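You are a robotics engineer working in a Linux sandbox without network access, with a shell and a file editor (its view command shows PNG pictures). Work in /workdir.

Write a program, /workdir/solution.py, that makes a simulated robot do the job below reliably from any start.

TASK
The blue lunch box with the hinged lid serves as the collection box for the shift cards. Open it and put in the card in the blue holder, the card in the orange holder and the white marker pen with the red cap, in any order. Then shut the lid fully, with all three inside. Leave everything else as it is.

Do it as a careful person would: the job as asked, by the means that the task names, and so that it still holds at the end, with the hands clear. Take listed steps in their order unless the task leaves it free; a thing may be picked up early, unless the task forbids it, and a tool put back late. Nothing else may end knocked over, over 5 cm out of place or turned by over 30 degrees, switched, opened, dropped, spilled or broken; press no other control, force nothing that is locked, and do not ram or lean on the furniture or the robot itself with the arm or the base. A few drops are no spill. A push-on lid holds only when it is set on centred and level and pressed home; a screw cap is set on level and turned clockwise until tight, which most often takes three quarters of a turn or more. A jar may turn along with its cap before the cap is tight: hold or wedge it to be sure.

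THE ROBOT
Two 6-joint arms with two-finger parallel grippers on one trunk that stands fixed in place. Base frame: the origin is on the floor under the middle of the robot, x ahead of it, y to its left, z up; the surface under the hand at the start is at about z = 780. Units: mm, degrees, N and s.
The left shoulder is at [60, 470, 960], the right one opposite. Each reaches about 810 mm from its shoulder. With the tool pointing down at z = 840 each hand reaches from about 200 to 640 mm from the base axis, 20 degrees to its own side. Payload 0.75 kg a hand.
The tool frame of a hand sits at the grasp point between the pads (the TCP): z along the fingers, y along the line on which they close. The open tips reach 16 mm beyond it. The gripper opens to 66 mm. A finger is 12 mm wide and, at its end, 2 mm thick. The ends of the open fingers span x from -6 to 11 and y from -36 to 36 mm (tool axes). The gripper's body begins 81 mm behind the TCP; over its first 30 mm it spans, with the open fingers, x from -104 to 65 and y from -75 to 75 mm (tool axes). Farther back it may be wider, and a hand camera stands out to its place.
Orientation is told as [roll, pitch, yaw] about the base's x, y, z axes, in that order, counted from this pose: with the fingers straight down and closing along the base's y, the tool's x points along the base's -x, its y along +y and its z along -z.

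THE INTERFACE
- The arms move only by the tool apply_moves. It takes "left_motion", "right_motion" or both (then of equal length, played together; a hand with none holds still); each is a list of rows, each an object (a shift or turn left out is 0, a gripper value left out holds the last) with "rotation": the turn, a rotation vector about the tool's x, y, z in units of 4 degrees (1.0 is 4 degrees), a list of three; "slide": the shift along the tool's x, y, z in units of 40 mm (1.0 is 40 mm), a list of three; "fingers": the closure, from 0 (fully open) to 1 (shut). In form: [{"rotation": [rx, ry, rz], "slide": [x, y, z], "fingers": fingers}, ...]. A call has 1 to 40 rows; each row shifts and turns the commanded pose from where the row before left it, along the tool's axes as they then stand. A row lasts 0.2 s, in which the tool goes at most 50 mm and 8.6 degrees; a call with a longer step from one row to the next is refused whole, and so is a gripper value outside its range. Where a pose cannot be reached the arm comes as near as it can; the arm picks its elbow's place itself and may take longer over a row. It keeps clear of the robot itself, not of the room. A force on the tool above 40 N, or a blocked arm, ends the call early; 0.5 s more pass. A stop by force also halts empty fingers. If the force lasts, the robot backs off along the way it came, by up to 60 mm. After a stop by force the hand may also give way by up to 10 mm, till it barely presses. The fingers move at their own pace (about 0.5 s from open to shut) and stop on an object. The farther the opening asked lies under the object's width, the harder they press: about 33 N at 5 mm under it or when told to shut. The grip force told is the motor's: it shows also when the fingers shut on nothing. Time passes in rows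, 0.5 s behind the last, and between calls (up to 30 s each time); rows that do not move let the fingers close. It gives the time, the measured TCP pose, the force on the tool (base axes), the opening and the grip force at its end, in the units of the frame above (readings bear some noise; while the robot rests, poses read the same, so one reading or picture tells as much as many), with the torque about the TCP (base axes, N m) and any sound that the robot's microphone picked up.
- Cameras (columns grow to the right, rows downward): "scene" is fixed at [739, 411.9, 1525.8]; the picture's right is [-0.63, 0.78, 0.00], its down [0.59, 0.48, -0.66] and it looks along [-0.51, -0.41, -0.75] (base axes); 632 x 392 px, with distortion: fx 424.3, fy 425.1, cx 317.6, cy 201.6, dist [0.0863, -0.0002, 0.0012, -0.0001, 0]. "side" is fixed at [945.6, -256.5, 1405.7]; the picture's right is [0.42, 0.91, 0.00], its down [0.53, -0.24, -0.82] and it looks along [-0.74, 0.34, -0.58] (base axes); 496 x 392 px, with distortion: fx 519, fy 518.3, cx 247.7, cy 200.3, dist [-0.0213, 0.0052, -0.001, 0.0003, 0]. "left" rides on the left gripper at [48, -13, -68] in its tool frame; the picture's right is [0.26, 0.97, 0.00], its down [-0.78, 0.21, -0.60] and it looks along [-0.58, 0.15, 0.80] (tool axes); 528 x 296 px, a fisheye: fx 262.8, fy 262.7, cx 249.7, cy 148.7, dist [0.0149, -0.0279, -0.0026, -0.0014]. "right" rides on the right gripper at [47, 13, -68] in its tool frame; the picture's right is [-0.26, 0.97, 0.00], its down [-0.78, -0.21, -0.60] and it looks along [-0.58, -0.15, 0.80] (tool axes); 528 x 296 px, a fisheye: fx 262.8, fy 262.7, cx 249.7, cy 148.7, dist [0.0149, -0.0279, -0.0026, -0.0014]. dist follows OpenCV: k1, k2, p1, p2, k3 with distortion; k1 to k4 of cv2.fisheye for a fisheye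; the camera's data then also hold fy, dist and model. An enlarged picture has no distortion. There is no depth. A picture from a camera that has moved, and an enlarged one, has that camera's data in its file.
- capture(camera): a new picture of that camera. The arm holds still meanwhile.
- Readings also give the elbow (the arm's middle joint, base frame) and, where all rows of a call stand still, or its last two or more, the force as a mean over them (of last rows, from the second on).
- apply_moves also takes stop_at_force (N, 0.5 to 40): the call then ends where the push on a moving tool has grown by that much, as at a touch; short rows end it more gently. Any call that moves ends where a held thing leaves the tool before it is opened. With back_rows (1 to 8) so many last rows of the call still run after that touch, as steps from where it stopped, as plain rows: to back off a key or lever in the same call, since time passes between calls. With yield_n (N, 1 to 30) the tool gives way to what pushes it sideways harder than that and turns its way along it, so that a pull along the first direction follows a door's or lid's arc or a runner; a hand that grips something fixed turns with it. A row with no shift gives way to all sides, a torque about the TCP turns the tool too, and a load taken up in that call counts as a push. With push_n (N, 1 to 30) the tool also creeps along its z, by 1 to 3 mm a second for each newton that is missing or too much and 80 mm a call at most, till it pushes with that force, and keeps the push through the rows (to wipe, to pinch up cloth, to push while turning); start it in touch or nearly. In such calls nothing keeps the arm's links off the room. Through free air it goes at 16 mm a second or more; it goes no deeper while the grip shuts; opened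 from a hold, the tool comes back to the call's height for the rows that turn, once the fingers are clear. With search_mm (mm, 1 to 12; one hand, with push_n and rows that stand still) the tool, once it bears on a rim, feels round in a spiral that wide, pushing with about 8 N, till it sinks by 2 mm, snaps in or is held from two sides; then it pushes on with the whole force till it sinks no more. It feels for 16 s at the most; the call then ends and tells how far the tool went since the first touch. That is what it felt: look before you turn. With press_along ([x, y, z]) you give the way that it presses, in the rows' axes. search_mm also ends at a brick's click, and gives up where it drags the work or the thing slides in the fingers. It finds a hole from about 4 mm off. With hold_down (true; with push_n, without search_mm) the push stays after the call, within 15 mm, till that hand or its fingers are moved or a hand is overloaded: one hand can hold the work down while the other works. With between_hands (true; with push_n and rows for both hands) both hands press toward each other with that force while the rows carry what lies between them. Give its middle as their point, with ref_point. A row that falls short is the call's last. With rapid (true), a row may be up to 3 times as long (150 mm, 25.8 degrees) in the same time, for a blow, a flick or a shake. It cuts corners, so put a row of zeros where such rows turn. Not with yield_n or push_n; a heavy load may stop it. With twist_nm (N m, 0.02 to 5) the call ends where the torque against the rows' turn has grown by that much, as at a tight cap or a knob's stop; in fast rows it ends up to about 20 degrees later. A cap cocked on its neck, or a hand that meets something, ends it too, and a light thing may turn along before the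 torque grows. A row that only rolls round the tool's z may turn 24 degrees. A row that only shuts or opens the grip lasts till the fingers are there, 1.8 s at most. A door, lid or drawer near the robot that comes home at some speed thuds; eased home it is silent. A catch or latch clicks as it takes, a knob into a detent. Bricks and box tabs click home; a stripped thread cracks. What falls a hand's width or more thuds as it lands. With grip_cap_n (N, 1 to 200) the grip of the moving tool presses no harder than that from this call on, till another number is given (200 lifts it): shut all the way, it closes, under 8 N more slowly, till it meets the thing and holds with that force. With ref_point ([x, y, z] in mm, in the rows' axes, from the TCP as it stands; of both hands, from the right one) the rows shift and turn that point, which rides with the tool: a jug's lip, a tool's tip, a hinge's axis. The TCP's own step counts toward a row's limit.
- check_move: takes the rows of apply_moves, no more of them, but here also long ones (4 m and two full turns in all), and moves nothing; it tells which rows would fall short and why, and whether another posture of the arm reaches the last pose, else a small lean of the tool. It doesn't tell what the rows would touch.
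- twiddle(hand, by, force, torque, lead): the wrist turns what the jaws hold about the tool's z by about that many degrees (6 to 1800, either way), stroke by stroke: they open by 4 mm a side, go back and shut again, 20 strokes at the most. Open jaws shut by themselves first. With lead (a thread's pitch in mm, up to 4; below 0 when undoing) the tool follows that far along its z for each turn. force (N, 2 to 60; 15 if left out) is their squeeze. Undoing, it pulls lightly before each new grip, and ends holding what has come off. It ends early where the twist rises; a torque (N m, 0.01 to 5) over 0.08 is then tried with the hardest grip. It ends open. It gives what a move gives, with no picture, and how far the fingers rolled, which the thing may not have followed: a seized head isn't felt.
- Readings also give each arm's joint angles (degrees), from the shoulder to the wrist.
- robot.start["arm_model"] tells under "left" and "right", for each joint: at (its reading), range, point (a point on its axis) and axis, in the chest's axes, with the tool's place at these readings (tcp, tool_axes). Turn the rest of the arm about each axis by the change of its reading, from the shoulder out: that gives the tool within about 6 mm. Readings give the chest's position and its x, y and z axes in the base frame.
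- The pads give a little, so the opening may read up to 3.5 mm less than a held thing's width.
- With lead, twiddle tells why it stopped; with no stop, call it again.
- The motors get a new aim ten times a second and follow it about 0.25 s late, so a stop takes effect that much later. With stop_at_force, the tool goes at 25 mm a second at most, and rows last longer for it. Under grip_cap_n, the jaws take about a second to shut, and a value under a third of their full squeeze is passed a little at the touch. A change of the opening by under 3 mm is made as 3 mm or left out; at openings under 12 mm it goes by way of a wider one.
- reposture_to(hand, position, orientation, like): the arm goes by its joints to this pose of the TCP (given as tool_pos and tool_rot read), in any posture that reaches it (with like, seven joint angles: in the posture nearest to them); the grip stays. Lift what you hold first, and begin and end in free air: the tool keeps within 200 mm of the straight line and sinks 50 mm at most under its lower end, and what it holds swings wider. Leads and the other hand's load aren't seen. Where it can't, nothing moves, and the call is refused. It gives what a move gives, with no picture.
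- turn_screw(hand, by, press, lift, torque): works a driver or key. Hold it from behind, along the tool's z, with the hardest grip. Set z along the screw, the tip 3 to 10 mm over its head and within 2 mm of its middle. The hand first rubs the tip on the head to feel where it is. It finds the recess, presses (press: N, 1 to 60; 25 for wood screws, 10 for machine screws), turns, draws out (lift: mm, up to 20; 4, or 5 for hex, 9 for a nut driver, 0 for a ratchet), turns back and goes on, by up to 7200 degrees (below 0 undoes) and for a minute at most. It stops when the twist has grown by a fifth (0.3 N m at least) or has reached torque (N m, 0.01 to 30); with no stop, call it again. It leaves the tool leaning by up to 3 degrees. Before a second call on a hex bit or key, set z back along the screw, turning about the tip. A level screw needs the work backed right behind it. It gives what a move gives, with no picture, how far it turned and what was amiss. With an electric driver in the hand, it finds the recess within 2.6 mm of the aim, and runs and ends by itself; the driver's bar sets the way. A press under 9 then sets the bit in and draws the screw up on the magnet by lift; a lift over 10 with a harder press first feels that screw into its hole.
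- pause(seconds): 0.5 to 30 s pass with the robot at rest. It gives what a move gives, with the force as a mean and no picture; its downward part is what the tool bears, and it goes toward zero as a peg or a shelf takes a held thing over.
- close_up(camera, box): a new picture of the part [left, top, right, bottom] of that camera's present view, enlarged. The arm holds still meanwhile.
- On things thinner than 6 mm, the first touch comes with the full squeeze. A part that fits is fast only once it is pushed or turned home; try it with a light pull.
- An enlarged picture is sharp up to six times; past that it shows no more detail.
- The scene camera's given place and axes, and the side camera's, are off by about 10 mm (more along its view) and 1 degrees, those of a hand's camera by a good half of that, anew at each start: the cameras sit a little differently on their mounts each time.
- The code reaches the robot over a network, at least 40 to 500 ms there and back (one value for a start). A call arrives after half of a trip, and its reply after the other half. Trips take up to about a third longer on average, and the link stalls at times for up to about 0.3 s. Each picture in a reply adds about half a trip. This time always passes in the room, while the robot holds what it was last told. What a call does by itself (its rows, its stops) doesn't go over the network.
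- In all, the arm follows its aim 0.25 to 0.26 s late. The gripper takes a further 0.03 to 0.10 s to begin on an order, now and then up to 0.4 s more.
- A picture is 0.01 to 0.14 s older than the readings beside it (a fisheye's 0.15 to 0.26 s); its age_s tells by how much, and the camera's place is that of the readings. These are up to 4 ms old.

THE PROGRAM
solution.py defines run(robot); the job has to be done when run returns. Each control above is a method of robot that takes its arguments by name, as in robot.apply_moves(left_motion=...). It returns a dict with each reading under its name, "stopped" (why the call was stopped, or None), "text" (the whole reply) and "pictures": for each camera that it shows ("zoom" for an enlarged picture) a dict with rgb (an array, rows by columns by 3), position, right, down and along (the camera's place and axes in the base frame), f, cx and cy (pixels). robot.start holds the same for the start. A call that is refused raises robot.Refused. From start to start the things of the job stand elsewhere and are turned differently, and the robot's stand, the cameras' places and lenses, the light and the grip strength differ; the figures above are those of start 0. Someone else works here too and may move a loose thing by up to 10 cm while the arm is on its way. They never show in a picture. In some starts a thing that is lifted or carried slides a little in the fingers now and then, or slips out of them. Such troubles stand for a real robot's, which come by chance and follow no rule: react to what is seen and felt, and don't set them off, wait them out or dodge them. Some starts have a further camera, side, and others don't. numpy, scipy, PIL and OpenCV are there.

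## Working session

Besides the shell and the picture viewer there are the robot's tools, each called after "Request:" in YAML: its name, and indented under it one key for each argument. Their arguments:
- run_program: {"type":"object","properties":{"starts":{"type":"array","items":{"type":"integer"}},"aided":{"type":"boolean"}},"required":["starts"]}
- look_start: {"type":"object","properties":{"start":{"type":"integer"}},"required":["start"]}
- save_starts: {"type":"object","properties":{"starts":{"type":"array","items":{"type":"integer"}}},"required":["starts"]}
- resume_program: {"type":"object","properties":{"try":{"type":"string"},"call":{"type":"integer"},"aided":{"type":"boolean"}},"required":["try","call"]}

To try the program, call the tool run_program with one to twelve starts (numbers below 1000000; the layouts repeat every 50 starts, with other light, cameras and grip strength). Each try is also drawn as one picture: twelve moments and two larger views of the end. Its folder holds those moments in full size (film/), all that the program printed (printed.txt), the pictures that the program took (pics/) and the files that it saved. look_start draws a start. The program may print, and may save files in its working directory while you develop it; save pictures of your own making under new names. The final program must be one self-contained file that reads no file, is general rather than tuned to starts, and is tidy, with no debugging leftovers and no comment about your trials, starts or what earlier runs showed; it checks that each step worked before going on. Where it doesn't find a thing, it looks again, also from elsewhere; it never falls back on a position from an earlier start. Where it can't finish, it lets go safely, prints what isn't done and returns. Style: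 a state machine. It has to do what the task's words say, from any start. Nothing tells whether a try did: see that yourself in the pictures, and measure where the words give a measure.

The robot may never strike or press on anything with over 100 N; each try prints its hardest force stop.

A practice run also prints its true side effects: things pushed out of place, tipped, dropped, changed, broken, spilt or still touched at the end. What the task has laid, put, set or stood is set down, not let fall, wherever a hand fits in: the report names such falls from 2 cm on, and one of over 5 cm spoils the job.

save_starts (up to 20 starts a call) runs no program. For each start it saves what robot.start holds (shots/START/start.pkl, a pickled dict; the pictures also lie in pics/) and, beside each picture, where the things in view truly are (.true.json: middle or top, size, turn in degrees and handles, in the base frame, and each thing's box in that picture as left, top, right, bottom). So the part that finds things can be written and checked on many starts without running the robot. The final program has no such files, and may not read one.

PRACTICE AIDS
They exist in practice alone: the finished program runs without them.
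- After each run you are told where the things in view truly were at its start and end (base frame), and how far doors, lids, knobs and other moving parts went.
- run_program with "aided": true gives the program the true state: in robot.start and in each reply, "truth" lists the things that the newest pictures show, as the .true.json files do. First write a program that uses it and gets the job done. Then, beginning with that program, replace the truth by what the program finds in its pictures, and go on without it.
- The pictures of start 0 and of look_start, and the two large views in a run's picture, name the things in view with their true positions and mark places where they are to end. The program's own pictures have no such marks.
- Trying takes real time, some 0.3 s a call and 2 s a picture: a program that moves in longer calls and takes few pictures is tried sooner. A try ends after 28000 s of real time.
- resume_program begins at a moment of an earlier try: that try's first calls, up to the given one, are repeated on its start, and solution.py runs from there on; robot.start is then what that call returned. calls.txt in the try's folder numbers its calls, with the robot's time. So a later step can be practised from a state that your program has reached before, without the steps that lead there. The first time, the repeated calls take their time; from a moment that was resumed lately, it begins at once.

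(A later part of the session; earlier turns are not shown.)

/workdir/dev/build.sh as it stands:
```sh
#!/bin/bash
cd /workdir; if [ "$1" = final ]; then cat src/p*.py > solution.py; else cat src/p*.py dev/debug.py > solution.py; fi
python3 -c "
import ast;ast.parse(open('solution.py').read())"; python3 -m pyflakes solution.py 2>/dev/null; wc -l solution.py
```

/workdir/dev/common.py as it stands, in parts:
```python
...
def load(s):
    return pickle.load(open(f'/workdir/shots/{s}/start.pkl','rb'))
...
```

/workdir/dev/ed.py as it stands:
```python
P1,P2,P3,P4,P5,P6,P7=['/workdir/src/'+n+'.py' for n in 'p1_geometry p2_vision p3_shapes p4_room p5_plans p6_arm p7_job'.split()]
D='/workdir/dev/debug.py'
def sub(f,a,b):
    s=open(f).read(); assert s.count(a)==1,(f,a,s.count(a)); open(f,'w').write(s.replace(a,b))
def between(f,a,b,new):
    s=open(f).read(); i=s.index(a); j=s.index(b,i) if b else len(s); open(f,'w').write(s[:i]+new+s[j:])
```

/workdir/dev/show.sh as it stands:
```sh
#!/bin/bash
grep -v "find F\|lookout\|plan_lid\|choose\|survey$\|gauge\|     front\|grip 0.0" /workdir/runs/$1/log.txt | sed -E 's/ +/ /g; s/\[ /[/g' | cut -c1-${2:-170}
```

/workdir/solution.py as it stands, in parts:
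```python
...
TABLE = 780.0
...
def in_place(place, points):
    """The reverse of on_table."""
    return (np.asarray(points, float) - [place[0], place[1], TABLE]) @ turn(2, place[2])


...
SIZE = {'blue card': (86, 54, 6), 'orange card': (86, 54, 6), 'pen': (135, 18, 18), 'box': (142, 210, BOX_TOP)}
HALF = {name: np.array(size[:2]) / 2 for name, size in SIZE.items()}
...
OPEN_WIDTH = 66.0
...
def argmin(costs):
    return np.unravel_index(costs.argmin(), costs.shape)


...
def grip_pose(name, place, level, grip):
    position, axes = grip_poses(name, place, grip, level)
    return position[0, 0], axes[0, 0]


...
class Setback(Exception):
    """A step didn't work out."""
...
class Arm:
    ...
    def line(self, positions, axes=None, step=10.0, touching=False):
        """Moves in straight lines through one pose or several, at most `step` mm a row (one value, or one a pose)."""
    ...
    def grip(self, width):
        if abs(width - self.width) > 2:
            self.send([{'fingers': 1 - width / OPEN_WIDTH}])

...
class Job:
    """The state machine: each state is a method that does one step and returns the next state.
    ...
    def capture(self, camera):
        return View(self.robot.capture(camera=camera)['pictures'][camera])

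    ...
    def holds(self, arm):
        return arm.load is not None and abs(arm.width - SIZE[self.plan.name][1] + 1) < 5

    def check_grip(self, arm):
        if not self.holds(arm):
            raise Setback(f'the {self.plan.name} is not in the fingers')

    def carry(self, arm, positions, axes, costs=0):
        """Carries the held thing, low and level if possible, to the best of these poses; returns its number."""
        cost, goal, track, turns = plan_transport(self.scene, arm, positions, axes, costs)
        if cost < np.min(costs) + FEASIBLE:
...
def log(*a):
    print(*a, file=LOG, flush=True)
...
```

Request:
run_program:
  starts: [12,27,30,34,36,39,18,24,31,33]
  aided: true

```text
start 12: the program ran to its end; ended at 568 s after 188 calls; force stops 0; side effects: none; picture: runs/025_start12/film.png
truly, at the start (base frame, mm): second lunch box lid middle [534.0, 163.0, 847.0], turned to -0.0 degrees (shut 0.0, open 105.0); shift card holder middle [408.0, 307.0, 783.0], turned 73.0 degrees; lunch box top [534.0, 166.0, 784.0], turned -3.0 degrees; shift card holder middle [391.0, -103.0, 783.0], turned -111.0 degrees; marker pen middle [364.0, 160.0, 789.0], turned 96.0 degrees; cotton rag middle [488.0, -402.0, 781.0], its own corners [[621.0, -313.0, 781.0], [365.0, -309.0, 782.0], [357.0, -481.0, 781.0], [614.0, -486.0, 781.0]], 100% lying open; steel hob knob middle [401.0, -241.0, 792.0], turned -180.0 degrees; steel hob knob middle [349.0, -242.0, 792.0], turned 176.0 degrees; steel hob knob middle [448.0, -242.0, 792.0], turned -177.0 degrees; 20 mm gauge block middle [515.0, -200.0, 790.0], turned -176.0 degrees; height gauge plunger middle [650.0, -160.0, 1004.0], slid to -0.0 (shut 0.0, open 60.0); lunch box middle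 [534.0, 166.0, 801.0], turned -3.0 degrees; height gauge set key middle [650.0, -131.0, 977.0], slid to -0.0 (shut 0.0, open 5.0)
truly, at the end (base frame, mm): second lunch box lid middle [534.0, 179.0, 847.0], turned to -0.0 degrees (shut 0.0, open 105.0); shift card holder middle [533.0, 177.0, 787.0], turned 86.0 degrees; lunch box top [534.0, 181.0, 784.0], turned -6.0 degrees; shift card holder middle [514.0, 190.0, 793.0], turned -81.0 degrees; marker pen middle [514.0, 166.0, 805.0], turned -5.0 degrees; steel hob knob middle [349.0, -242.0, 792.0], turned 176.0 degrees; steel hob knob middle [401.0, -241.0, 792.0], turned -180.0 degrees; steel hob knob middle [448.0, -242.0, 792.0], turned -177.0 degrees
truly, parts that move: second lunch box lid turns from 0 (shut) to 105 (open) degrees: -0 at the start, -0 to 105 on the way, -0 at the end; height gauge plunger slides from 0 (shut) to 60 (open) mm: -0 at the start, -0 to -0 on the way, -0 at the end; height gauge set key slides from 0 (shut) to 5 (open) mm: -0 at the start, -0 to -0 on the way, -0 at the end; main bench right drawer slides from 0 (shut) to 320 (open) mm: 0 at the start, 0 to 0 on the way, 0 at the end
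Done: both cards and the pen are in the shut box.
{'pick': 5, 'set_down': 2, ('moved', 'orange card'): 1, ('moved', 'blue card'): 1, 'open_lid': 1, 'aim': 3, 'stow': 3, 'shut_lid': 1} 565s

start 27: the program ran to its end; ended at 774 s after 248 calls; force stops 0; side effects: none; picture: runs/025_start27/film.png
truly, at the start (base frame, mm): second lunch box lid middle [621.0, 34.0, 847.0], turned to -0.0 degrees (shut 0.0, open 105.0); shift card holder middle [392.0, 156.0, 783.0], turned 143.0 degrees; shift card holder middle [414.0, -236.0, 783.0], turned -175.0 degrees; marker pen middle [294.0, -160.0, 789.0], turned 92.0 degrees; steel hob knob middle [349.0, -342.0, 792.0], turned 176.0 degrees; steel hob knob middle [401.0, -341.0, 792.0], turned -180.0 degrees; height gauge set key middle [650.0, -231.0, 977.0], slid to -0.0 (shut 0.0, open 5.0); height gauge plunger middle [650.0, -260.0, 1004.0], slid to -0.0 (shut 0.0, open 60.0); steel hob knob middle [448.0, -342.0, 792.0], turned -177.0 degrees
truly, at the end (base frame, mm): second lunch box lid middle [631.0, 34.0, 847.0], turned to -0.0 degrees (shut 0.0, open 105.0); shift card holder middle [607.0, 26.0, 787.0], turned -26.0 degrees; steel hob knob middle [349.0, -342.0, 792.0], turned 176.0 degrees; steel hob knob middle [401.0, -341.0, 792.0], turned -180.0 degrees; steel hob knob middle [448.0, -342.0, 792.0], turned -177.0 degrees; 20 mm gauge block middle [515.0, -300.0, 790.0], turned -176.0 degrees
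truly, parts that move: second lunch box lid turns from 0 (shut) to 105 (open) degrees: -0 at the start, -0 to 105 on the way, -0 at the end; height gauge set key slides from 0 (shut) to 5 (open) mm: -0 at the start, -0 to -0 on the way, -0 at the end; height gauge plunger slides from 0 (shut) to 60 (open) mm: -0 at the start, -0 to -0 on the way, -0 at the end; main bench right drawer slides from 0 (shut) to 320 (open) mm: 0 at the start, 0 to 0 on the way, 0 at the end
Setback in pick: the blue card is not in the fingers
Done: both cards and the pen are in the shut box.
{'pick': 5, 'set_down': 1, ('moved', 'orange card'): 1, 'drag': 2, ('moved', 'box'): 2, 'open_lid': 1, 'aim': 4, 'recover': 1, 'stow': 3, 'shut_lid': 1} 785s

start 30: the program ran to its end; ended at 586 s after 205 calls; force stops 0; side effects: none; picture: runs/025_start30/film.png
truly, at the start (base frame, mm): second lunch box lid middle [560.0, -40.0, 847.0], turned to -0.0 degrees (shut 0.0, open 105.0); shift card holder middle [592.0, 154.0, 783.0], turned 109.0 degrees; shift card holder middle [377.0, -276.0, 783.0], turned 173.0 degrees; marker pen middle [413.0, 86.0, 789.0], turned 14.0 degrees; height gauge plunger middle [600.0, -260.0, 1004.0], slid to -0.0 (shut 0.0, open 60.0); height gauge set key middle [600.0, -231.0, 977.0], slid to -0.0 (shut 0.0, open 5.0); steel hob knob middle [299.0, -342.0, 792.0], turned 176.0 degrees; steel hob knob middle [351.0, -341.0, 792.0], turned -180.0 degrees; steel hob knob middle [398.0, -342.0, 792.0], turned -177.0 degrees; 20 mm gauge block middle [465.0, -300.0, 790.0], turned -176.0 degrees; lunch box middle [563.0, -40.0, 801.0], turned -90.0 degrees
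truly, at the end (base frame, mm): second lunch box lid middle [568.0, -33.0, 847.0], turned to -0.0 degrees (shut 0.0, open 105.0); shift card holder middle [571.0, -34.0, 787.0], turned 35.0 degrees; lunch box top [571.0, -32.0, 784.0], turned -85.0 degrees; marker pen middle [566.0, -10.0, 800.0], turned 64.0 degrees; steel hob knob middle [299.0, -342.0, 792.0], turned 176.0 degrees; steel hob knob middle [351.0, -341.0, 792.0], turned -180.0 degrees; steel hob knob middle [398.0, -342.0, 792.0], turned -177.0 degrees; 20 mm gauge block middle [465.0, -300.0, 790.0], turned -176.0 degrees; height gauge plunger middle [600.0, -260.0, 1004.0], slid to -0.0 (shut 0.0, open 60.0); height gauge set key middle [600.0, -231.0, 977.0], slid to -0.0 (shut 0.0, open 5.0)
truly, parts that move: second lunch box lid turns from 0 (shut) to 105 (open) degrees: -0 at the start, -0 to 105 on the way, -0 at the end; height gauge plunger slides from 0 (shut) to 60 (open) mm: -0 at the start, -0 to -0 on the way, -0 at the end; height gauge set key slides from 0 (shut) to 5 (open) mm: -0 at the start, -0 to -0 on the way, -0 at the end; main bench right drawer slides from 0 (shut) to 320 (open) mm: 0 at the start, 0 to 0 on the way, 0 at the end
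Done: both cards and the pen are in the shut box.
{'drag': 2, ('moved', 'box'): 2, 'open_lid': 1, 'pick': 4, 'set_down': 1, ('moved', 'blue card'): 1, 'aim': 3, 'stow': 3, 'shut_lid': 1} 618s

start 34: the program ran to its end; ended at 845 s after 287 calls; force stops 0; side effects: none; picture: runs/025_start34/film.png
truly, at the start (base frame, mm): second lunch box lid middle [528.0, 146.0, 847.0], turned to -0.0 degrees (shut 0.0, open 105.0); shift card holder middle [645.0, 242.0, 783.0], turned -79.0 degrees; shift card holder middle [333.0, -152.0, 783.0], turned -120.0 degrees; marker pen middle [318.0, 93.0, 789.0], turned -127.0 degrees; lunch box middle [525.0, 146.0, 801.0], turned 92.0 degrees; height gauge set key middle [600.0, -181.0, 977.0], slid to -0.0 (shut 0.0, open 5.0); height gauge plunger middle [600.0, -210.0, 1004.0], slid to -0.0 (shut 0.0, open 60.0); steel hob knob middle [299.0, -292.0, 792.0], turned 176.0 degrees; steel hob knob middle [351.0, -291.0, 792.0], turned -180.0 degrees; steel hob knob middle [398.0, -292.0, 792.0], turned -177.0 degrees; 20 mm gauge block middle [465.0, -250.0, 790.0], turned -176.0 degrees; main bench right drawer middle [520.0, 164.0, 666.0], slid to 0.0 (shut 0.0, open 320.0)
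truly, at the end (base frame, mm): second lunch box lid middle [537.0, 142.0, 847.0], turned to -0.0 degrees (shut 0.0, open 105.0); shift card holder middle [525.0, 163.0, 787.0], turned -103.0 degrees; lunch box top [534.0, 142.0, 784.0], turned 93.0 degrees; marker pen middle [545.0, 170.0, 800.0], turned 137.0 degrees; steel hob knob middle [299.0, -292.0, 792.0], turned 176.0 degrees; steel hob knob middle [351.0, -291.0, 792.0], turned -180.0 degrees; steel hob knob middle [398.0, -292.0, 792.0], turned -177.0 degrees; 20 mm gauge block middle [465.0, -250.0, 790.0], turned -176.0 degrees; cotton rag middle [437.0, -452.0, 781.0], its own corners [[571.0, -364.0, 781.0], [314.0, -359.0, 782.0], [307.0, -531.0, 781.0], [563.0, -536.0, 781.0]], 100% lying open; height gauge plunger middle [600.0, -210.0, 1004.0], slid to -0.0 (shut 0.0, open 60.0)
truly, parts that move: second lunch box lid turns from 0 (shut) to 105 (open) degrees: -0 at the start, -0 to 105 on the way, -0 at the end; height gauge set key slides from 0 (shut) to 5 (open) mm: -0 at the start, -0 to -0 on the way, -0 at the end; height gauge plunger slides from 0 (shut) to 60 (open) mm: -0 at the start, -0 to -0 on the way, -0 at the end; main bench right drawer slides from 0 (shut) to 320 (open) mm: 0 at the start, 0 to 0 on the way, 0 at the end
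Setback in pick: the pen is not where it was
Done: both cards and the pen are in the shut box.
{'pick': 8, 'set_down': 4, ('moved', 'orange card'): 1, ('moved', 'pen'): 3, 'drag': 2, ('moved', 'box'): 2, 'recover': 1, 'open_lid': 1, 'aim': 3, 'stow': 3, 'shut_lid': 1} 914s

start 36: the program ran to its end; ended at 656 s after 231 calls; force stops 0; side effects: none; picture: runs/025_start36/film.png
truly, at the start (base frame, mm): second lunch box lid middle [527.0, 187.0, 847.0], turned to -0.0 degrees (shut 0.0, open 105.0); shift card holder middle [636.0, 428.0, 783.0], turned -173.0 degrees; shift card holder middle [326.0, 100.0, 783.0], turned -78.0 degrees; marker pen middle [333.0, 340.0, 789.0], turned -54.0 degrees; cotton rag middle [438.0, -252.0, 781.0], its own corners [[571.0, -163.0, 781.0], [315.0, -159.0, 782.0], [307.0, -331.0, 781.0], [564.0, -336.0, 781.0]], 100% lying open; lunch box middle [524.0, 187.0, 801.0], turned 97.0 degrees; height gauge set key middle [600.0, 19.0, 977.0], slid to -0.0 (shut 0.0, open 5.0)
truly, at the end (base frame, mm): second lunch box lid middle [535.0, 181.0, 847.0], turned to -0.0 degrees (shut 0.0, open 105.0); shift card holder middle [526.0, 199.0, 787.0], turned -172.0 degrees; shift card holder middle [528.0, 201.0, 793.0], turned 8.0 degrees; marker pen middle [534.0, 200.0, 804.0], turned -51.0 degrees; steel hob knob middle [299.0, -92.0, 792.0], turned 176.0 degrees; steel hob knob middle [351.0, -91.0, 792.0], turned -180.0 degrees; cotton rag middle [438.0, -252.0, 781.0], its own corners [[571.0, -163.0, 781.0], [315.0, -159.0, 782.0], [307.0, -331.0, 781.0], [564.0, -336.0, 781.0]], 100% lying open; steel hob knob middle [398.0, -92.0, 792.0], turned -177.0 degrees; 20 mm gauge block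 middle [465.0, -50.0, 790.0], turned -176.0 degrees
truly, parts that move: second lunch box lid turns from 0 (shut) to 105 (open) degrees: -0 at the start, -0 to 105 on the way, -0 at the end; height gauge set key slides from 0 (shut) to 5 (open) mm: -0 at the start, -0 to -0 on the way, -0 at the end; height gauge plunger slides from 0 (shut) to 60 (open) mm: -0 at the start, -0 to -0 on the way, -0 at the end; main bench right drawer slides from 0 (shut) to 320 (open) mm: 0 at the start, 0 to 0 on the way, 0 at the end
Setback in stow: the left arm stopped: stopped in row 1 (left hand): the held thing left the tool; the commanded pose is now the measured one
Done: both cards and the pen are in the shut box.
{'pick': 5, 'set_down': 1, ('moved', 'orange card'): 1, 'drag': 2, ('moved', 'box'): 2, 'open_lid': 1, 'aim': 4, 'stow': 4, 'recover': 1, 'shut_lid': 1} 701s

start 39: the program ran to its end; ended at 572 s after 206 calls; force stops 0; side effects: none; picture: runs/025_start39/film.png
truly, at the start (base frame, mm): second lunch box lid middle [547.0, 70.0, 847.0], turned to -0.0 degrees (shut 0.0, open 105.0); shift card holder middle [453.0, 222.0, 783.0], turned 2.0 degrees; shift card holder middle [323.0, -216.0, 783.0], turned 0.0 degrees; marker pen middle [298.0, 59.0, 789.0], turned -38.0 degrees; steel hob knob middle [299.0, -292.0, 792.0], turned 176.0 degrees; height gauge set key middle [600.0, -181.0, 977.0], slid to -0.0 (shut 0.0, open 5.0); height gauge plunger middle [600.0, -210.0, 1004.0], slid to -0.0 (shut 0.0, open 60.0); steel hob knob middle [351.0, -291.0, 792.0], turned -180.0 degrees; steel hob knob middle [398.0, -292.0, 792.0], turned -177.0 degrees; 20 mm gauge block middle [465.0, -250.0, 790.0], turned -176.0 degrees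; lunch box middle [547.0, 73.0, 801.0], turned -4.0 degrees
truly, at the end (base frame, mm): second lunch box lid middle [535.0, 59.0, 847.0], turned to -0.0 degrees (shut 0.0, open 105.0); shift card holder middle [489.0, 71.0, 787.0], turned -7.0 degrees; lunch box top [535.0, 61.0, 784.0], turned -7.0 degrees; shift card holder middle [512.0, 65.0, 793.0], turned 174.0 degrees; marker pen middle [511.0, 53.0, 805.0], turned -21.0 degrees; steel hob knob middle [299.0, -292.0, 792.0], turned 176.0 degrees; steel hob knob middle [351.0, -291.0, 792.0], turned -180.0 degrees; steel hob knob middle [398.0, -292.0, 792.0], turned -177.0 degrees; 20 mm gauge block middle [465.0, -250.0, 790.0], turned -176.0 degrees; cotton rag middle [438.0, -452.0, 781.0], its own corners [[571.0, -363.0, 781.0], [315.0, -359.0, 782.0], [307.0, -531.0, 781.0], [564.0, -536.0, 781.0]], 100% lying open; height gauge plunger middle [600.0, -210.0, 1004.0], slid to -0.0 (shut 0.0, open 60.0); height gauge set key middle [600.0, -181.0, 977.0], slid to -0.0 (shut 0.0, open 5.0)
truly, parts that move: second lunch box lid turns from 0 (shut) to 105 (open) degrees: -0 at the start, -0 to 105 on the way, -0 at the end; height gauge set key slides from 0 (shut) to 5 (open) mm: -0 at the start, -0 to -0 on the way, -0 at the end; height gauge plunger slides from 0 (shut) to 60 (open) mm: -0 at the start, -0 to -0 on the way, -0 at the end; main bench right drawer slides from 0 (shut) to 320 (open) mm: 0 at the start, 0 to 0 on the way, 0 at the end
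Done: both cards and the pen are in the shut box.
{'pick': 5, 'set_down': 2, ('moved', 'blue card'): 1, ('moved', 'orange card'): 1, 'drag': 1, ('moved', 'box'): 1, 'open_lid': 1, 'aim': 3, 'stow': 3, 'shut_lid': 1} 654s

start 18: the program ran to its end; ended at 456 s after 170 calls; force stops 0; side effects: none; picture: runs/025_start18/film.png
truly, at the start (base frame, mm): second lunch box lid middle [452.0, 49.0, 847.0], turned to -0.0 degrees (shut 0.0, open 105.0); shift card holder middle [489.0, 262.0, 783.0], turned 17.0 degrees; shift card holder middle [362.0, -168.0, 783.0], turned -18.0 degrees; marker pen middle [320.0, -9.0, 789.0], turned -94.0 degrees; lunch box middle [449.0, 49.0, 801.0], turned 102.0 degrees; steel hob knob middle [399.0, -292.0, 792.0], turned 176.0 degrees; steel hob knob middle [451.0, -291.0, 792.0], turned -180.0 degrees; steel hob knob middle [498.0, -292.0, 792.0], turned -177.0 degrees; drilled valve casting middle [592.0, -38.0, 792.0], turned 180.0 degrees; 20 mm gauge block middle [565.0, -250.0, 790.0], turned -176.0 degrees; height gauge set key middle [700.0, -181.0, 977.0], slid to -0.0 (shut 0.0, open 5.0); height gauge plunger middle [700.0, -210.0, 1004.0], slid to -0.0 (shut 0.0, open 60.0)
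truly, at the end (base frame, mm): second lunch box lid middle [435.0, 49.0, 847.0], turned to -0.0 degrees (shut 0.0, open 105.0); shift card holder middle [443.0, -1.0, 787.0], turned -76.0 degrees; marker pen middle [464.0, 56.0, 800.0], turned -74.0 degrees; steel hob knob middle [399.0, -292.0, 792.0], turned 176.0 degrees; steel hob knob middle [451.0, -291.0, 792.0], turned -180.0 degrees; steel hob knob middle [498.0, -292.0, 792.0], turned -177.0 degrees; lunch box middle [433.0, 48.0, 801.0], turned 105.0 degrees
truly, parts that move: second lunch box lid turns from 0 (shut) to 105 (open) degrees: -0 at the start, -0 to 105 on the way, -0 at the end; height gauge set key slides from 0 (shut) to 5 (open) mm: -0 at the start, -0 to -0 on the way, -0 at the end; height gauge plunger slides from 0 (shut) to 60 (open) mm: -0 at the start, -0 to -0 on the way, -0 at the end; main bench right drawer slides from 0 (shut) to 320 (open) mm: 0 at the start, 0 to 0 on the way, 0 at the end
Done: both cards and the pen are in the shut box.
{'pick': 4, 'set_down': 1, ('moved', 'pen'): 1, 'open_lid': 1, 'aim': 3, 'stow': 3, 'shut_lid': 1} 529s

start 24: the program ran to its end; ended at 341 s after 138 calls; force stops 0; side effects: none; picture: runs/025_start24/film.png
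truly, at the start (base frame, mm): second lunch box lid middle [372.0, -40.0, 847.0], turned to -0.0 degrees (shut 0.0, open 105.0); shift card holder middle [342.0, 141.0, 783.0], turned 101.0 degrees; shift card holder middle [302.0, -253.0, 783.0], turned 134.0 degrees; marker pen middle [266.0, -15.0, 789.0], turned -91.0 degrees; lunch box middle [375.0, -40.0, 801.0], turned -90.0 degrees; height gauge plunger middle [600.0, -260.0, 1004.0], slid to -0.0 (shut 0.0, open 60.0); height gauge set key middle [600.0, -231.0, 977.0], slid to -0.0 (shut 0.0, open 5.0); steel hob knob middle [299.0, -342.0, 792.0], turned 176.0 degrees; steel hob knob middle [351.0, -341.0, 792.0], turned -180.0 degrees; steel hob knob middle [398.0, -342.0, 792.0], turned -177.0 degrees; drilled valve casting middle [492.0, -88.0, 792.0], turned -180.0 degrees; 20 mm gauge block middle [465.0, -300.0, 790.0], turned -176.0 degrees; drilled valve casting middle [568.0, -89.0, 792.0], turned -180.0 degrees
truly, at the end (base frame, mm): second lunch box lid middle [379.0, -45.0, 847.0], turned to -0.0 degrees (shut 0.0, open 105.0); shift card holder middle [381.0, 2.0, 787.0], turned 16.0 degrees; lunch box top [382.0, -45.0, 784.0], turned -89.0 degrees; shift card holder middle [373.0, -66.0, 787.0], turned -179.0 degrees; marker pen middle [364.0, -45.0, 799.0], turned -90.0 degrees; steel hob knob middle [299.0, -342.0, 792.0], turned 176.0 degrees; steel hob knob middle [351.0, -341.0, 792.0], turned -180.0 degrees; steel hob knob middle [398.0, -342.0, 792.0], turned -177.0 degrees; 20 mm gauge block middle [465.0, -300.0, 790.0], turned -176.0 degrees; lunch box middle [382.0, -45.0, 801.0], turned -89.0 degrees; height gauge plunger middle [600.0, -260.0, 1004.0], slid to -0.0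 (shut 0.0, open 60.0); height gauge set key middle [600.0, -231.0, 977.0], slid to -0.0 (shut 0.0, open 5.0); cotton rag middle [438.0, -502.0, 781.0], its own corners [[571.0, -413.0, 781.0], [315.0, -409.0, 782.0], [307.0, -581.0, 781.0], [564.0, -586.0, 781.0]], 100% lying open; drilled valve casting middle [492.0, -88.0, 792.0], turned -180.0 degrees
truly, parts that move: second lunch box lid turns from 0 (shut) to 105 (open) degrees: -0 at the start, -0 to 105 on the way, -0 at the end; height gauge plunger slides from 0 (shut) to 60 (open) mm: -0 at the start, -0 to -0 on the way, -0 at the end; height gauge set key slides from 0 (shut) to 5 (open) mm: -0 at the start, -0 to -0 on the way, -0 at the end; main bench right drawer slides from 0 (shut) to 320 (open) mm: 0 at the start, 0 to 0 on the way, 0 at the end
Done: both cards and the pen are in the shut box.
{'open_lid': 1, 'aim': 3, 'pick': 3, 'stow': 3, 'shut_lid': 1} 384s

start 31: the program ran to its end; ended at 595 s after 215 calls; force stops 1, the hardest at 40 N; side effects: none; picture: runs/025_start31/film.png
truly, at the start (base frame, mm): second lunch box lid middle [438.0, 175.0, 847.0], turned to -0.0 degrees (shut 0.0, open 105.0); shift card holder middle [247.0, 279.0, 783.0], turned 52.0 degrees; shift card holder middle [255.0, -112.0, 783.0], turned 47.0 degrees; marker pen middle [255.0, 103.0, 789.0], turned -144.0 degrees; height gauge set key middle [600.0, -131.0, 977.0], slid to -0.0 (shut 0.0, open 5.0); height gauge plunger middle [600.0, -160.0, 1004.0], slid to -0.0 (shut 0.0, open 60.0); steel hob knob middle [299.0, -242.0, 792.0], turned 176.0 degrees; steel hob knob middle [351.0, -241.0, 792.0], turned -180.0 degrees; drilled valve casting middle [515.0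, 12.0, 792.0], turned 180.0 degrees; steel hob knob middle [398.0, -242.0, 792.0], turned -177.0 degrees; lunch box middle [435.0, 176.0, 801.0], turned 81.0 degrees; 20 mm gauge block middle [465.0, -200.0, 790.0], turned -176.0 degrees; drilled valve casting middle [590.0, 11.0, 792.0], turned 180.0 degrees
truly, at the end (base frame, mm): second lunch box lid middle [434.0, 180.0, 847.0], turned to -0.0 degrees (shut 0.0, open 105.0); shift card holder middle [426.0, 202.0, 787.0], turned 24.0 degrees; shift card holder middle [434.0, 133.0, 792.0], turned 84.0 degrees; marker pen middle [462.0, 153.0, 798.0], turned 87.0 degrees; steel hob knob middle [299.0, -242.0, 792.0], turned 176.0 degrees; steel hob knob middle [351.0, -241.0, 792.0], turned -180.0 degrees; steel hob knob middle [398.0, -242.0, 792.0], turned -177.0 degrees; lunch box middle [432.0, 180.0, 801.0], turned 84.0 degrees; 20 mm gauge block middle [465.0, -200.0, 790.0], turned -176.0 degrees; cotton rag middle [437.0, -402.0, 781.0], its own corners [[571.0, -314.0, 781.0], [314.0, -309.0, 782.0], [307.0, -481.0, 781.0], [563.0, -486.0, 781.0]], 100% lying open; height gauge plunger middle [600.0, -160.0, 1004.0], slid to -0.0 (shut 0.0, open 60.0)
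truly, parts that move: second lunch box lid turns from 0 (shut) to 105 (open) degrees: -0 at the start, -0 to 105 on the way, -0 at the end; height gauge set key slides from 0 (shut) to 5 (open) mm: -0 at the start, -0 to -0 on the way, -0 at the end; height gauge plunger slides from 0 (shut) to 60 (open) mm: -0 at the start, -0 to -0 on the way, -0 at the end; main bench right drawer slides from 0 (shut) to 320 (open) mm: 0 at the start, 0 to 0 on the way, 0 at the end
Setback in pick: the left arm stopped: stopped in row 1 (left hand): the force on the tool passed its limit at 40 N (the readings are from after the stop); the commanded pose is now the measured one
Done: both cards and the pen are in the shut box.
{'pick': 6, 'set_down': 3, ('moved', 'orange card'): 1, ('moved', 'pen'): 1, 'recover': 1, ('carry', 3): 1, ('moved', 'blue card'): 1, 'open_lid': 1, 'aim': 3, 'stow': 3, 'shut_lid': 1} 692s

start 33: the program ran to its end; ended at 501 s after 179 calls; force stops 0; side effects: none; picture: runs/025_start33/film.png
truly, at the start (base frame, mm): second lunch box lid middle [369.0, 31.0, 847.0], turned to -0.0 degrees (shut 0.0, open 105.0); shift card holder middle [472.0, 232.0, 783.0], turned 31.0 degrees; shift card holder middle [345.0, -201.0, 783.0], turned 161.0 degrees; marker pen middle [222.0, 45.0, 789.0], turned 74.0 degrees; lunch box middle [366.0, 31.0, 801.0], turned 84.0 degrees; steel hob knob middle [299.0, -292.0, 792.0], turned 176.0 degrees; steel hob knob middle [351.0, -291.0, 792.0], turned -180.0 degrees; height gauge set key middle [600.0, -181.0, 977.0], slid to -0.0 (shut 0.0, open 5.0); height gauge plunger middle [600.0, -210.0, 1004.0], slid to -0.0 (shut 0.0, open 60.0); steel hob knob middle [398.0, -292.0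, 792.0], turned -177.0 degrees; drilled valve casting middle [501.0, -38.0, 792.0], turned -180.0 degrees; 20 mm gauge block middle [465.0, -250.0, 790.0], turned -176.0 degrees; drilled valve casting middle [576.0, -39.0, 792.0], turned -180.0 degrees
truly, at the end (base frame, mm): second lunch box lid middle [358.0, 33.0, 847.0], turned to -0.0 degrees (shut 0.0, open 105.0); shift card holder middle [350.0, -12.0, 787.0], turned 177.0 degrees; marker pen middle [358.0, 13.0, 799.0], turned -64.0 degrees; steel hob knob middle [299.0, -292.0, 792.0], turned 176.0 degrees; steel hob knob middle [351.0, -291.0, 792.0], turned -180.0 degrees; steel hob knob middle [398.0, -292.0, 792.0], turned -177.0 degrees; lunch box middle [355.0, 33.0, 801.0], turned 86.0 degrees; 20 mm gauge block middle [465.0, -250.0, 790.0], turned -176.0 degrees; cotton rag middle [438.0, -452.0, 781.0], its own corners [[571.0, -363.0, 781.0], [315.0, -359.0, 782.0], [307.0, -531.0, 781.0], [564.0, -536.0, 781.0]], 100% lying open; height gauge plunger middle [600.0, -210.0, 1004.0], slid to -0.0 (shut 0.0, open 60.0); height gauge set key middle [600.0, -181.0, 977.0], slid to -0.0 (shut 0.0, open 5.0)
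truly, parts that move: second lunch box lid turns from 0 (shut) to 105 (open) degrees: -0 at the start, -0 to 105 on the way, -0 at the end; height gauge set key slides from 0 (shut) to 5 (open) mm: -0 at the start, -0 to -0 on the way, -0 at the end; height gauge plunger slides from 0 (shut) to 60 (open) mm: -0 at the start, -0 to -0 on the way, -0 at the end; main bench right drawer slides from 0 (shut) to 320 (open) mm: 0 at the start, 0 to 0 on the way, 0 at the end
Setback in pick: the pen is not where it was
Done: both cards and the pen are in the shut box.
{'pick': 5, 'set_down': 1, ('moved', 'pen'): 1, 'open_lid': 1, 'aim': 4, 'stow': 3, 'recover': 1, 'shut_lid': 1} 570s
```

```bash
cd /workdir; dev/show.sh 025_start31 150 | grep -B11 -A12 "STOPPED"; echo; dev/show.sh 022_start3 150 | grep -B9 -A3 "STOPPED"; echo; dev/show.sh 025_start27 150 | grep -B12 -A4 "EXC"; echo;  dev/show.sh 025_start36 150 | grep -B6 -A8 "STOPPED"
```

```text
 line left off [0.8 0. 0. ] F [2.8, -6.2, 4.4] w 15.8
 line left off [-0.1 -0.5 0.2] F [-2.4, 4.4, -9.5] w 31.8
 = shut -0.0 box [429.1 177.5 -8.4] [-6.2 2.1 0.2] home [429.1 177.5 -8.4] front 0.90 {'b': [241.0, 279.0, 52.0], 'o': [270.0, -55.0, 91.0], 'p': [355
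[59 253s] pick blue card left 0.9 [10. 22. 0.] False
 find H blue card 35 (sc 0.62 sup 0.95, ([246.7, 278. , 51.9]), err, ([-0.3, -1. , -0.1]), x, ([1.3, -0.9, 1.9]))
 sight blue card twist [0.5 0.1 -1.5] lift 1.0
 find H blue card 35 (sc 0.62 sup 0.94, ([248.1, 279.3, 52. ]), err, ([1.1, 0.3, 0. ]), x, ([1. , -1.1, -0.3]))
 sight blue card twist [0.7 -1.3 -1.5] lift 0.7
 line left off [1.1 -0.1 6.3] F [1.3, 4.5, 34.3] w 64.0
 line left off [1. -0.2 2.5] F [2.4, 2.0, 19.9] w 64.0
 touched: lift -0.6
 call 70 STOPPED stopped in row 1 (left hand): the force on the tool passed its limit at 40 N (the readings are from after the stop); the commanded po
 EXC Setback('the left arm stopped: stopped in row 1 (left hand): the force on the tool passed its limit at 40 N (the readings are from after the stop
[70 282s] recover
 line left off [-0.1 1.5 -1.6] F [-2.0, 0.2, -11.3] w 54.0
[73 286s] set_down blue card left 0.8 [10. 22. 0.] False
 transport 7.1 of 0.0 len 370 spin 38
 line left off [0.1 -0.5 -1.9] F [2.0, -0.1, 5.4] w 54.0
 line left off [1.1 -0.1 2.4] F [6.9, -1.9, -5.2] w 66.0
 = shut -0.0 box [429.1 177.5 -8.5] [-6.2 2.1 0.1] home [429.1 177.5 -8.4] front 0.90 {'o': [270.0, -55.0, 91.0], 'p': [355.0, 4.0, 150.0], 'b': [564.
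[82 331s] open_lid
 sight box (sup 0.74, err, ([-0.8, 2.5, 0.1]), dev, ([0.8, 1.1, 0.2, 0.6, 0.5, 1.1])) twist [-0.5 -0.4 -1.5] lift -4.8
 GATE moved False
 line left off [0.8 -1.6 1.7] F [17.9, -6.9, 0.5] w 66.0

 sight box (sup 0.85, err, ([-2.7, -6.1, -0.5]), dev, ([0.4, 0.3, 0.2, 0.2, 0.2, 0.9])) twist [-0.2 2.1 2. ] lift 0.2
[34 129s] pick blue card left 1.1 [-30. 0. 0.] True
 find H blue card 35 (sc 0.56 sup 0.97, ([391.1, 229.7, 172.4]), err, ([0.1, -9.3, -0.6]), x, ([-0.2, -1.8, -1.8]))
 sight blue card twist [-0.2 0.3 2. ] lift -1.6
 find H blue card 35 (sc 0.65 sup 0.98, ([389.7, 230.7, 172.4]), err, ([-1.3, -8.3, -0.6]), x, ([0.4, 0.1, 0.8]))
 sight blue card twist [-0.6 0.4 2.2] lift -0.8
 line left off [1.4 0.6 4.8] F [-7.6, 2.0, 17.4] w 65.9
 line left off [1.5 0.7 2.5] F [-14.3, 8.4, 12.7] w 65.9
 touched: lift -0.6
 call 45 STOPPED stopped in row 1 (left hand): the force on the tool passed its limit at 40 N (the readings are from after the stop); the commanded po
 EXC Setback('the left arm stopped: stopped in row 1 (left hand): the force on the tool passed its limit at 40 N (the readings are from after the stop
[45 156s] recover
 line left off [-0.1 0.8 -1.3] F [10.2, -10.2, -8.3] w 53.8

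 played box reached [-0.8 0.5 -0.6] lid 105.0 box [597.8 80.3 83.7]
 = open 105.0 box [594.1 77.4 84.1] [-3.7 -2.9 0.5] home [617.9 31. 86.8] front 1.21 {'b': [388.0, 155.0, 143.0], 'p': [290.0, -163.0, 92.0], 'o': [35
[78 406s] aim
 sight box (sup 0.75, err, ([-2.8, -1.5, 0.5]), dev, ([0.3, 0.4, 0.2, 0.3, 0.1, 0.3])) twist [-1.6 0.4 -3.2] lift -2.2
[82 420s] pick blue card left 1.1 [-20. -22. 0.] True
 find H blue card 35 (sc 0.74 sup 0.99, ([392.7, 152.6, 143.2]), err, ([0.7, -3.4, 0.2]), x, ([-0.8, -0.4, -1.7]))
 sight blue card twist [-1.3 -0.4 -3.3] lift -3.9
 find H blue card 35 (sc 0.70 sup 0.99, ([391.5, 152.7, 143.3]), err, ([-0.5, -3.3, 0.3]), x, ([0.2, 0. , 1.2]))
 sight blue card twist [-1.4 -0.3 -3.3] lift -2.7
 line left off [0.2 0.1 4.1] F [-1.8, -1.1, 16.9] w 66.0
 line left off [0.2 -0.1 2.5] F [-11.9, 11.7, 10.0] w 66.0
 touched: lift -1.8
 EXC Setback('the blue card is not in the fingers')
[96 443s] recover
 line left off [-1.4 -0.2 -1.9] F [-0.5, 0.6, -9.5] w 16.0
 = open 105.0 box [594.3 77.8 84.3] [-3.5 -2.5 0.7] home [617.9 31. 86.8] front 1.21 {'p': [290.0, -163.0, 92.0], 'o': [355.0, -57.0, 148.0], 'b': [30
[104 468s] aim

 line left off [-0.2 0.5 2.6] F [-25.2, 2.3, 6.5] w 65.9
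 touched: lift -0.4
 grip 0 52.8
 line left off [-0.6 -1. 0.2] F [-4.5, 0.3, -7.6] w 52.8
[86 391s] stow blue card left 0.2 [-10. 0. 0.] True
 transport 1.8 of 1.5 len 192 spin 1
 call 88 STOPPED stopped in row 1 (left hand): the held thing left the tool; the commanded pose is now the measured one
 EXC Setback('the left arm stopped: stopped in row 1 (left hand): the held thing left the tool; the commanded pose is now the measured one')
[88 397s] recover
 line left off [-0.7 -4.2 -0.9] F [-1.0, 1.5, -8.2] w 16.0
 = open 105.0 box [439.7 200.8 8.1] [-7.6 -7.9 -0.5] home [516.7 181.3 7.1] front 1.17 {'p': [331.0, 333.0, 305.0], 'o': [266.0, 25.0, 90.0], 'b': [56
[98 418s] aim
 sight box (sup 0.61, err, ([-0.6, -3.2, -0.5]), dev, ([0.4, 0.8, 0.1, 0.4, 0.3, 1.1])) twist [-2.1 -0.6 1.3] lift -2.0
[102 431s] pick blue card left 0.1 [0. 0. 0.] True
 find H blue card 35 (sc 0.68 sup 1.00, ([572.9, 246.9, 7.7]), err, ([2.9, -2.1, -0.3]), x, ([-0.3, -1.2, 0.4]))
```

```bash
cd /workdir; cat > tmp/e.py <<'E'
import sys; sys.path.insert(0,'/workdir/dev')
from ed import *
sub(P7,'''        if not self.holds(arm):
            if arm.load is not None:
                self.lost[self.plan.name] = arm.position
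                arm.grip(min(arm.width + 16, OPEN_WIDTH))
            arm.load = None
''','''        if self.holds(arm):
            arm.grip(0)
        if arm.load is not None and not self.holds(arm):
            arm.load, self.lost[self.plan.name] = None, arm.position
            arm.grip(min(arm.width + 16, OPEN_WIDTH))
''')
E
python3 tmp/e.py; cat > dev/inject.py <<'E'

# ======== injected drops
SHARES = {0: None}
_lay = Job.lay; DONE = set()
def lay2(j, arm, place, level):
    name = j.plan.name
    if level > 0 and name not in DONE:
        DONE.add(name)
        position, axes = grip_pose(name, place, level, j.plan.grip); above = position * [1, 1, 0] + arm.position * Z
        way = np.linspace(arm.position, above, 60); centre = way + arm.axes @ arm.load.mean(0)
        depth = (HALF['box'] - np.abs(in_place(j.scene.box, centre)[:, :2])).min(1)
        want = MODE[len(DONE) - 1]
        if want is not None: arm.line(way[np.abs(depth - want).argmin()], axes, step=22, touching=True)
        arm.grip(SIZE[name][1] + 8); arm.grip(0); log('   INJECTED', name, want)
        for c in j.cameras: j.robot.capture(camera=c)
        log('     truth', [in_place(TR['box'], np.array([t[0], t[1], t[3] + TABLE])) for t in TR['cards'] + [TR['pen']]])
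        raise Setback('injected')
    _lay(j, arm, place, level)
Job.lay = lay2
E
dev/build.sh; cat dev/inject.py >> solution.py; echo "MODE = [None, None, None]" >> solution.py
```

```text
1976 solution.py
```

Request:
run_program:
  starts: [51,65,78,85]
  aided: true

```text
start 51: the program ran to its end; ended at 699 s after 254 calls; force stops 0; side effects: none; picture: runs/026_start51/film.png
truly, at the start (base frame, mm): second lunch box lid middle [389.0, 32.0, 847.0], turned to -0.0 degrees (shut 0.0, open 105.0); shift card holder middle [527.0, 213.0, 783.0], turned 50.0 degrees; shift card holder middle [367.0, -153.0, 783.0], turned -159.0 degrees; marker pen middle [223.0, 29.0, 789.0], turned 88.0 degrees; lunch box middle [392.0, 32.0, 801.0], turned -89.0 degrees; height gauge set key middle [600.0, -181.0, 977.0], slid to -0.0 (shut 0.0, open 5.0); steel hob knob middle [299.0, -292.0, 792.0], turned 176.0 degrees; height gauge plunger middle [600.0, -210.0, 1004.0], slid to -0.0 (shut 0.0, open 60.0); steel hob knob middle [351.0, -291.0, 792.0], turned -180.0 degrees; steel hob knob middle [398.0, -292.0, 792.0], turned -177.0 degrees; 20 mm gauge block middle [465.0, -250.0, 790.0], turned -176.0 degrees; drilled valve casting middle [557.0, -6.0, 792.0], turned 180.0 degrees; main bench right drawer middle [520.0, 164.0, 666.0], slid to 0.0 (shut 0.0, open 320.0)
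truly, at the end (base frame, mm): second lunch box lid middle [399.0, 34.0, 847.0], turned to -0.0 degrees (shut 0.0, open 105.0); shift card holder middle [395.0, 55.0, 787.0], turned 180.0 degrees; shift card holder middle [400.0, 12.0, 791.0], turned -165.0 degrees; marker pen middle [385.0, 35.0, 806.0], turned -90.0 degrees; steel hob knob middle [299.0, -292.0, 792.0], turned 176.0 degrees; steel hob knob middle [351.0, -291.0, 792.0], turned -180.0 degrees; steel hob knob middle [398.0, -292.0, 792.0], turned -177.0 degrees; 20 mm gauge block middle [465.0, -250.0, 790.0], turned -176.0 degrees; lunch box middle [402.0, 34.0, 801.0], turned -90.0 degrees; cotton rag middle [437.0, -452.0, 781.0], its own corners [[571.0, -364.0, 781.0], [314.0, -359.0, 782.0], [307.0, -531.0, 781.0], [563.0, -536.0, 781.0]], 100% lying open; height gauge plunger middle [600.0, -210.0, 1004.0], slid to -0.0 (shut 0.0, open 60.0); height gauge set key middle [600.0, -181.0, 977.0], slid to -0.0 (shut 0.0, open 5.0)
truly, parts that move: second lunch box lid turns from 0 (shut) to 105 (open) degrees: -0 at the start, -0 to 105 on the way, -0 at the end; height gauge set key slides from 0 (shut) to 5 (open) mm: -0 at the start, -0 to -0 on the way, -0 at the end; height gauge plunger slides from 0 (shut) to 60 (open) mm: -0 at the start, -0 to -0 on the way, -0 at the end; main bench right drawer slides from 0 (shut) to 320 (open) mm: 0 at the start, 0 to 0 on the way, 0 at the end
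Setback in stow: injected
Setback in stow: injected
Setback in stow: injected
Done: both cards and the pen are in the shut box.
{'open_lid': 1, 'aim': 6, 'pick': 6, 'stow': 6, 'recover': 3, 'shut_lid': 1} 632s

start 65: the program ran to its end; ended at 751 s after 293 calls; force stops 0; side effects: none; picture: runs/026_start65/film.png
truly, at the start (base frame, mm): second lunch box lid middle [437.0, 99.0, 847.0], turned to -0.0 degrees (shut 0.0, open 105.0); shift card holder middle [550.0, 254.0, 783.0], turned -176.0 degrees; shift card holder middle [313.0, -70.0, 783.0], turned 167.0 degrees; marker pen middle [284.0, 210.0, 789.0], turned -156.0 degrees; height gauge set key middle [600.0, -131.0, 977.0], slid to -0.0 (shut 0.0, open 5.0); height gauge plunger middle [600.0, -160.0, 1004.0], slid to -0.0 (shut 0.0, open 60.0); steel hob knob middle [299.0, -242.0, 792.0], turned 176.0 degrees; steel hob knob middle [351.0, -241.0, 792.0], turned -180.0 degrees; steel hob knob middle [398.0, -242.0, 792.0], turned -177.0 degrees; lunch box middle [440.0, 99.0, 801.0], turned -90.0 degrees; 20 mm gauge block middle [465.0, -200.0, 790.0], turned -176.0 degrees; drilled valve casting middle [557.0, 51.0, 792.0], turned 180.0 degrees
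truly, at the end (base frame, mm): second lunch box lid middle [448.0, 96.0, 847.0], turned to -0.0 degrees (shut 0.0, open 105.0); shift card holder middle [462.0, 119.0, 787.0], turned 176.0 degrees; shift card holder middle [449.0, 75.0, 791.0], turned 166.0 degrees; marker pen middle [430.0, 96.0, 805.0], turned -91.0 degrees; steel hob knob middle [299.0, -242.0, 792.0], turned 176.0 degrees; steel hob knob middle [351.0, -241.0, 792.0], turned -180.0 degrees; steel hob knob middle [398.0, -242.0, 792.0], turned -177.0 degrees; 20 mm gauge block middle [465.0, -200.0, 790.0], turned -176.0 degrees; cotton rag middle [437.0, -402.0, 781.0], its own corners [[571.0, -314.0, 781.0], [314.0, -309.0, 782.0], [307.0, -481.0, 781.0], [563.0, -486.0, 781.0]], 100% lying open; lunch box middle [450.0, 96.0, 801.0], turned -89.0 degrees; height gauge plunger middle [600.0, -160.0, 1004.0], slid to -0.0 (shut 0.0, open 60.0)
truly, parts that move: second lunch box lid turns from 0 (shut) to 105 (open) degrees: -0 at the start, -0 to 105 on the way, -0 at the end; height gauge set key slides from 0 (shut) to 5 (open) mm: -0 at the start, -0 to -0 on the way, -0 at the end; height gauge plunger slides from 0 (shut) to 60 (open) mm: -0 at the start, -0 to -0 on the way, -0 at the end; main bench right drawer slides from 0 (shut) to 320 (open) mm: 0 at the start, 0 to 0 on the way, 0 at the end
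Setback in stow: the left arm stopped: stopped in row 3 (left hand): the held thing left the tool; the commanded pose is now the measured one
Setback in stow: injected
Setback in stow: injected
Setback in stow: injected
Done: both cards and the pen are in the shut box.
{'pick': 8, 'set_down': 1, ('moved', 'blue card'): 1, 'open_lid': 1, 'aim': 7, 'stow': 7, 'recover': 4, 'shut_lid': 1} 710s

start 78: the program ran to its end; ended at 648 s after 282 calls; force stops 0; side effects: none; picture: runs/026_start78/film.png
truly, at the start (base frame, mm): second lunch box lid middle [436.0, -18.0, 847.0], turned to -0.0 degrees (shut 0.0, open 105.0); shift card holder middle [448.0, 199.0, 783.0], turned -84.0 degrees; shift card holder middle [353.0, -199.0, 783.0], turned -45.0 degrees; marker pen middle [285.0, -52.0, 789.0], turned 60.0 degrees; steel hob knob middle [349.0, -292.0, 792.0], turned 176.0 degrees; steel hob knob middle [401.0, -291.0, 792.0], turned -180.0 degrees; steel hob knob middle [448.0, -292.0, 792.0], turned -177.0 degrees; lunch box middle [439.0, -18.0, 801.0], turned -97.0 degrees; height gauge plunger middle [650.0, -210.0, 1004.0], slid to -0.0 (shut 0.0, open 60.0); height gauge set key middle [650.0, -181.0, 977.0], slid to -0.0 (shut 0.0, open 5.0); 20 mm gauge block middle [515.0, -250.0, 790.0], turned -176.0 degrees; drilled valve casting middle [566.0, -38.0, 792.0], turned -180.0 degrees; cotton rag middle [488.0, -452.0, 781.0], its own corners [[621.0, -363.0, 781.0], [365.0, -359.0, 782.0], [357.0, -531.0, 781.0], [614.0, -536.0, 781.0]], 100% lying open
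truly, at the end (base frame, mm): second lunch box lid middle [443.0, -19.0, 847.0], turned to -0.0 degrees (shut 0.0, open 105.0); shift card holder middle [449.0, 7.0, 787.0], turned 158.0 degrees; lunch box top [446.0, -20.0, 784.0], turned -96.0 degrees; shift card holder middle [432.0, -41.0, 791.0], turned -6.0 degrees; marker pen middle [445.0, -45.0, 802.0], turned 84.0 degrees; steel hob knob middle [349.0, -292.0, 792.0], turned 176.0 degrees; steel hob knob middle [401.0, -291.0, 792.0], turned -180.0 degrees; steel hob knob middle [448.0, -292.0, 792.0], turned -177.0 degrees; 20 mm gauge block middle [515.0, -250.0, 790.0], turned -176.0 degrees
truly, parts that move: second lunch box lid turns from 0 (shut) to 105 (open) degrees: -0 at the start, -0 to 105 on the way, -0 at the end; height gauge plunger slides from 0 (shut) to 60 (open) mm: -0 at the start, -0 to -0 on the way, -0 at the end; height gauge set key slides from 0 (shut) to 5 (open) mm: -0 at the start, -0 to -0 on the way, -0 at the end; main bench right drawer slides from 0 (shut) to 320 (open) mm: 0 at the start, 0 to 0 on the way, 0 at the end
Setback in stow: injected
Setback in stow: injected
Setback in stow: injected
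Done: both cards and the pen are in the shut box.
{'open_lid': 1, 'aim': 6, 'pick': 6, 'stow': 6, 'recover': 3, 'drag': 2, ('moved', 'blue card'): 1, ('moved', 'orange card'): 1, 'shut_lid': 1} 623s

start 85: the program ran to its end; ended at 701 s after 267 calls; force stops 0; side effects: marker pen was let fall 4 cm into its place; picture: runs/026_start85/film.png
truly, at the start (base frame, mm): second lunch box lid middle [395.0, -9.0, 847.0], turned to -0.0 degrees (shut 0.0, open 105.0); shift card holder middle [450.0, 168.0, 783.0], turned 68.0 degrees; shift card holder middle [385.0, -182.0, 783.0], turned -133.0 degrees; marker pen middle [248.0, -8.0, 789.0], turned -57.0 degrees; height gauge plunger middle [600.0, -210.0, 1004.0], slid to -0.0 (shut 0.0, open 60.0); height gauge set key middle [600.0, -181.0, 977.0], slid to -0.0 (shut 0.0, open 5.0); lunch box middle [398.0, -9.0, 801.0], turned -91.0 degrees; steel hob knob middle [299.0, -292.0, 792.0], turned 176.0 degrees; steel hob knob middle [351.0, -291.0, 792.0], turned -180.0 degrees; steel hob knob middle [398.0, -292.0, 792.0], turned -177.0 degrees; 20 mm gauge block middle [465.0, -250.0, 790.0], turned -176.0 degrees; drilled valve casting middle [518.0, -38.0, 792.0], turned -180.0 degrees; drilled valve casting middle [593.0, -39.0, 792.0], turned -180.0 degrees; cotton rag middle [438.0, -452.0, 781.0], its own corners [[571.0, -363.0, 781.0], [315.0, -359.0, 782.0], [307.0, -531.0, 781.0], [564.0, -536.0, 781.0]], 100% lying open
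truly, at the end (base frame, mm): second lunch box lid middle [398.0, -11.0, 847.0], turned to -0.0 degrees (shut 0.0, open 105.0); shift card holder middle [399.0, 14.0, 787.0], turned -178.0 degrees; lunch box top [401.0, -11.0, 784.0], turned -89.0 degrees; shift card holder middle [402.0, -30.0, 791.0], turned 0.0 degrees; marker pen middle [318.0, -6.0, 789.0], turned -87.0 degrees; steel hob knob middle [299.0, -292.0, 792.0], turned 176.0 degrees; steel hob knob middle [351.0, -291.0, 792.0], turned -180.0 degrees; steel hob knob middle [398.0, -292.0, 792.0], turned -177.0 degrees; 20 mm gauge block middle [465.0, -250.0, 790.0], turned -176.0 degrees; cotton rag middle [438.0, -452.0, 781.0], its own corners [[571.0, -363.0, 781.0], [315.0, -359.0, 782.0], [307.0, -531.0, 781.0], [564.0, -536.0, 781.0]], 100% lying open; height gauge plunger middle [600.0, -210.0, 1004.0], slid to -0.0 (shut 0.0, open 60.0); lunch box middle [401.0, -11.0, 801.0], turned -89.0 degrees; height gauge set key middle [600.0, -181.0, 977.0], slid to -0.0 (shut 0.0, open 5.0)
truly, parts that move: second lunch box lid turns from 0 (shut) to 105 (open) degrees: -0 at the start, -0 to 105 on the way, -0 at the end; height gauge plunger slides from 0 (shut) to 60 (open) mm: -0 at the start, -0 to -0 on the way, -0 at the end; height gauge set key slides from 0 (shut) to 5 (open) mm: -0 at the start, -0 to -0 on the way, -0 at the end; main bench right drawer slides from 0 (shut) to 320 (open) mm: 0 at the start, 0 to 0 on the way, 0 at the end
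Setback in pick: the blue card is not in the fingers
Setback in stow: injected
Setback in stow: injected
Setback in stow: injected
The pen is out of reach.
Not done: the pen is not in the box.
{'open_lid': 1, 'aim': 6, 'pick': 6, 'recover': 4, 'stow': 5, 'drag': 1, ('moved', 'blue card'): 1, 'shut_lid': 1} 625s
```

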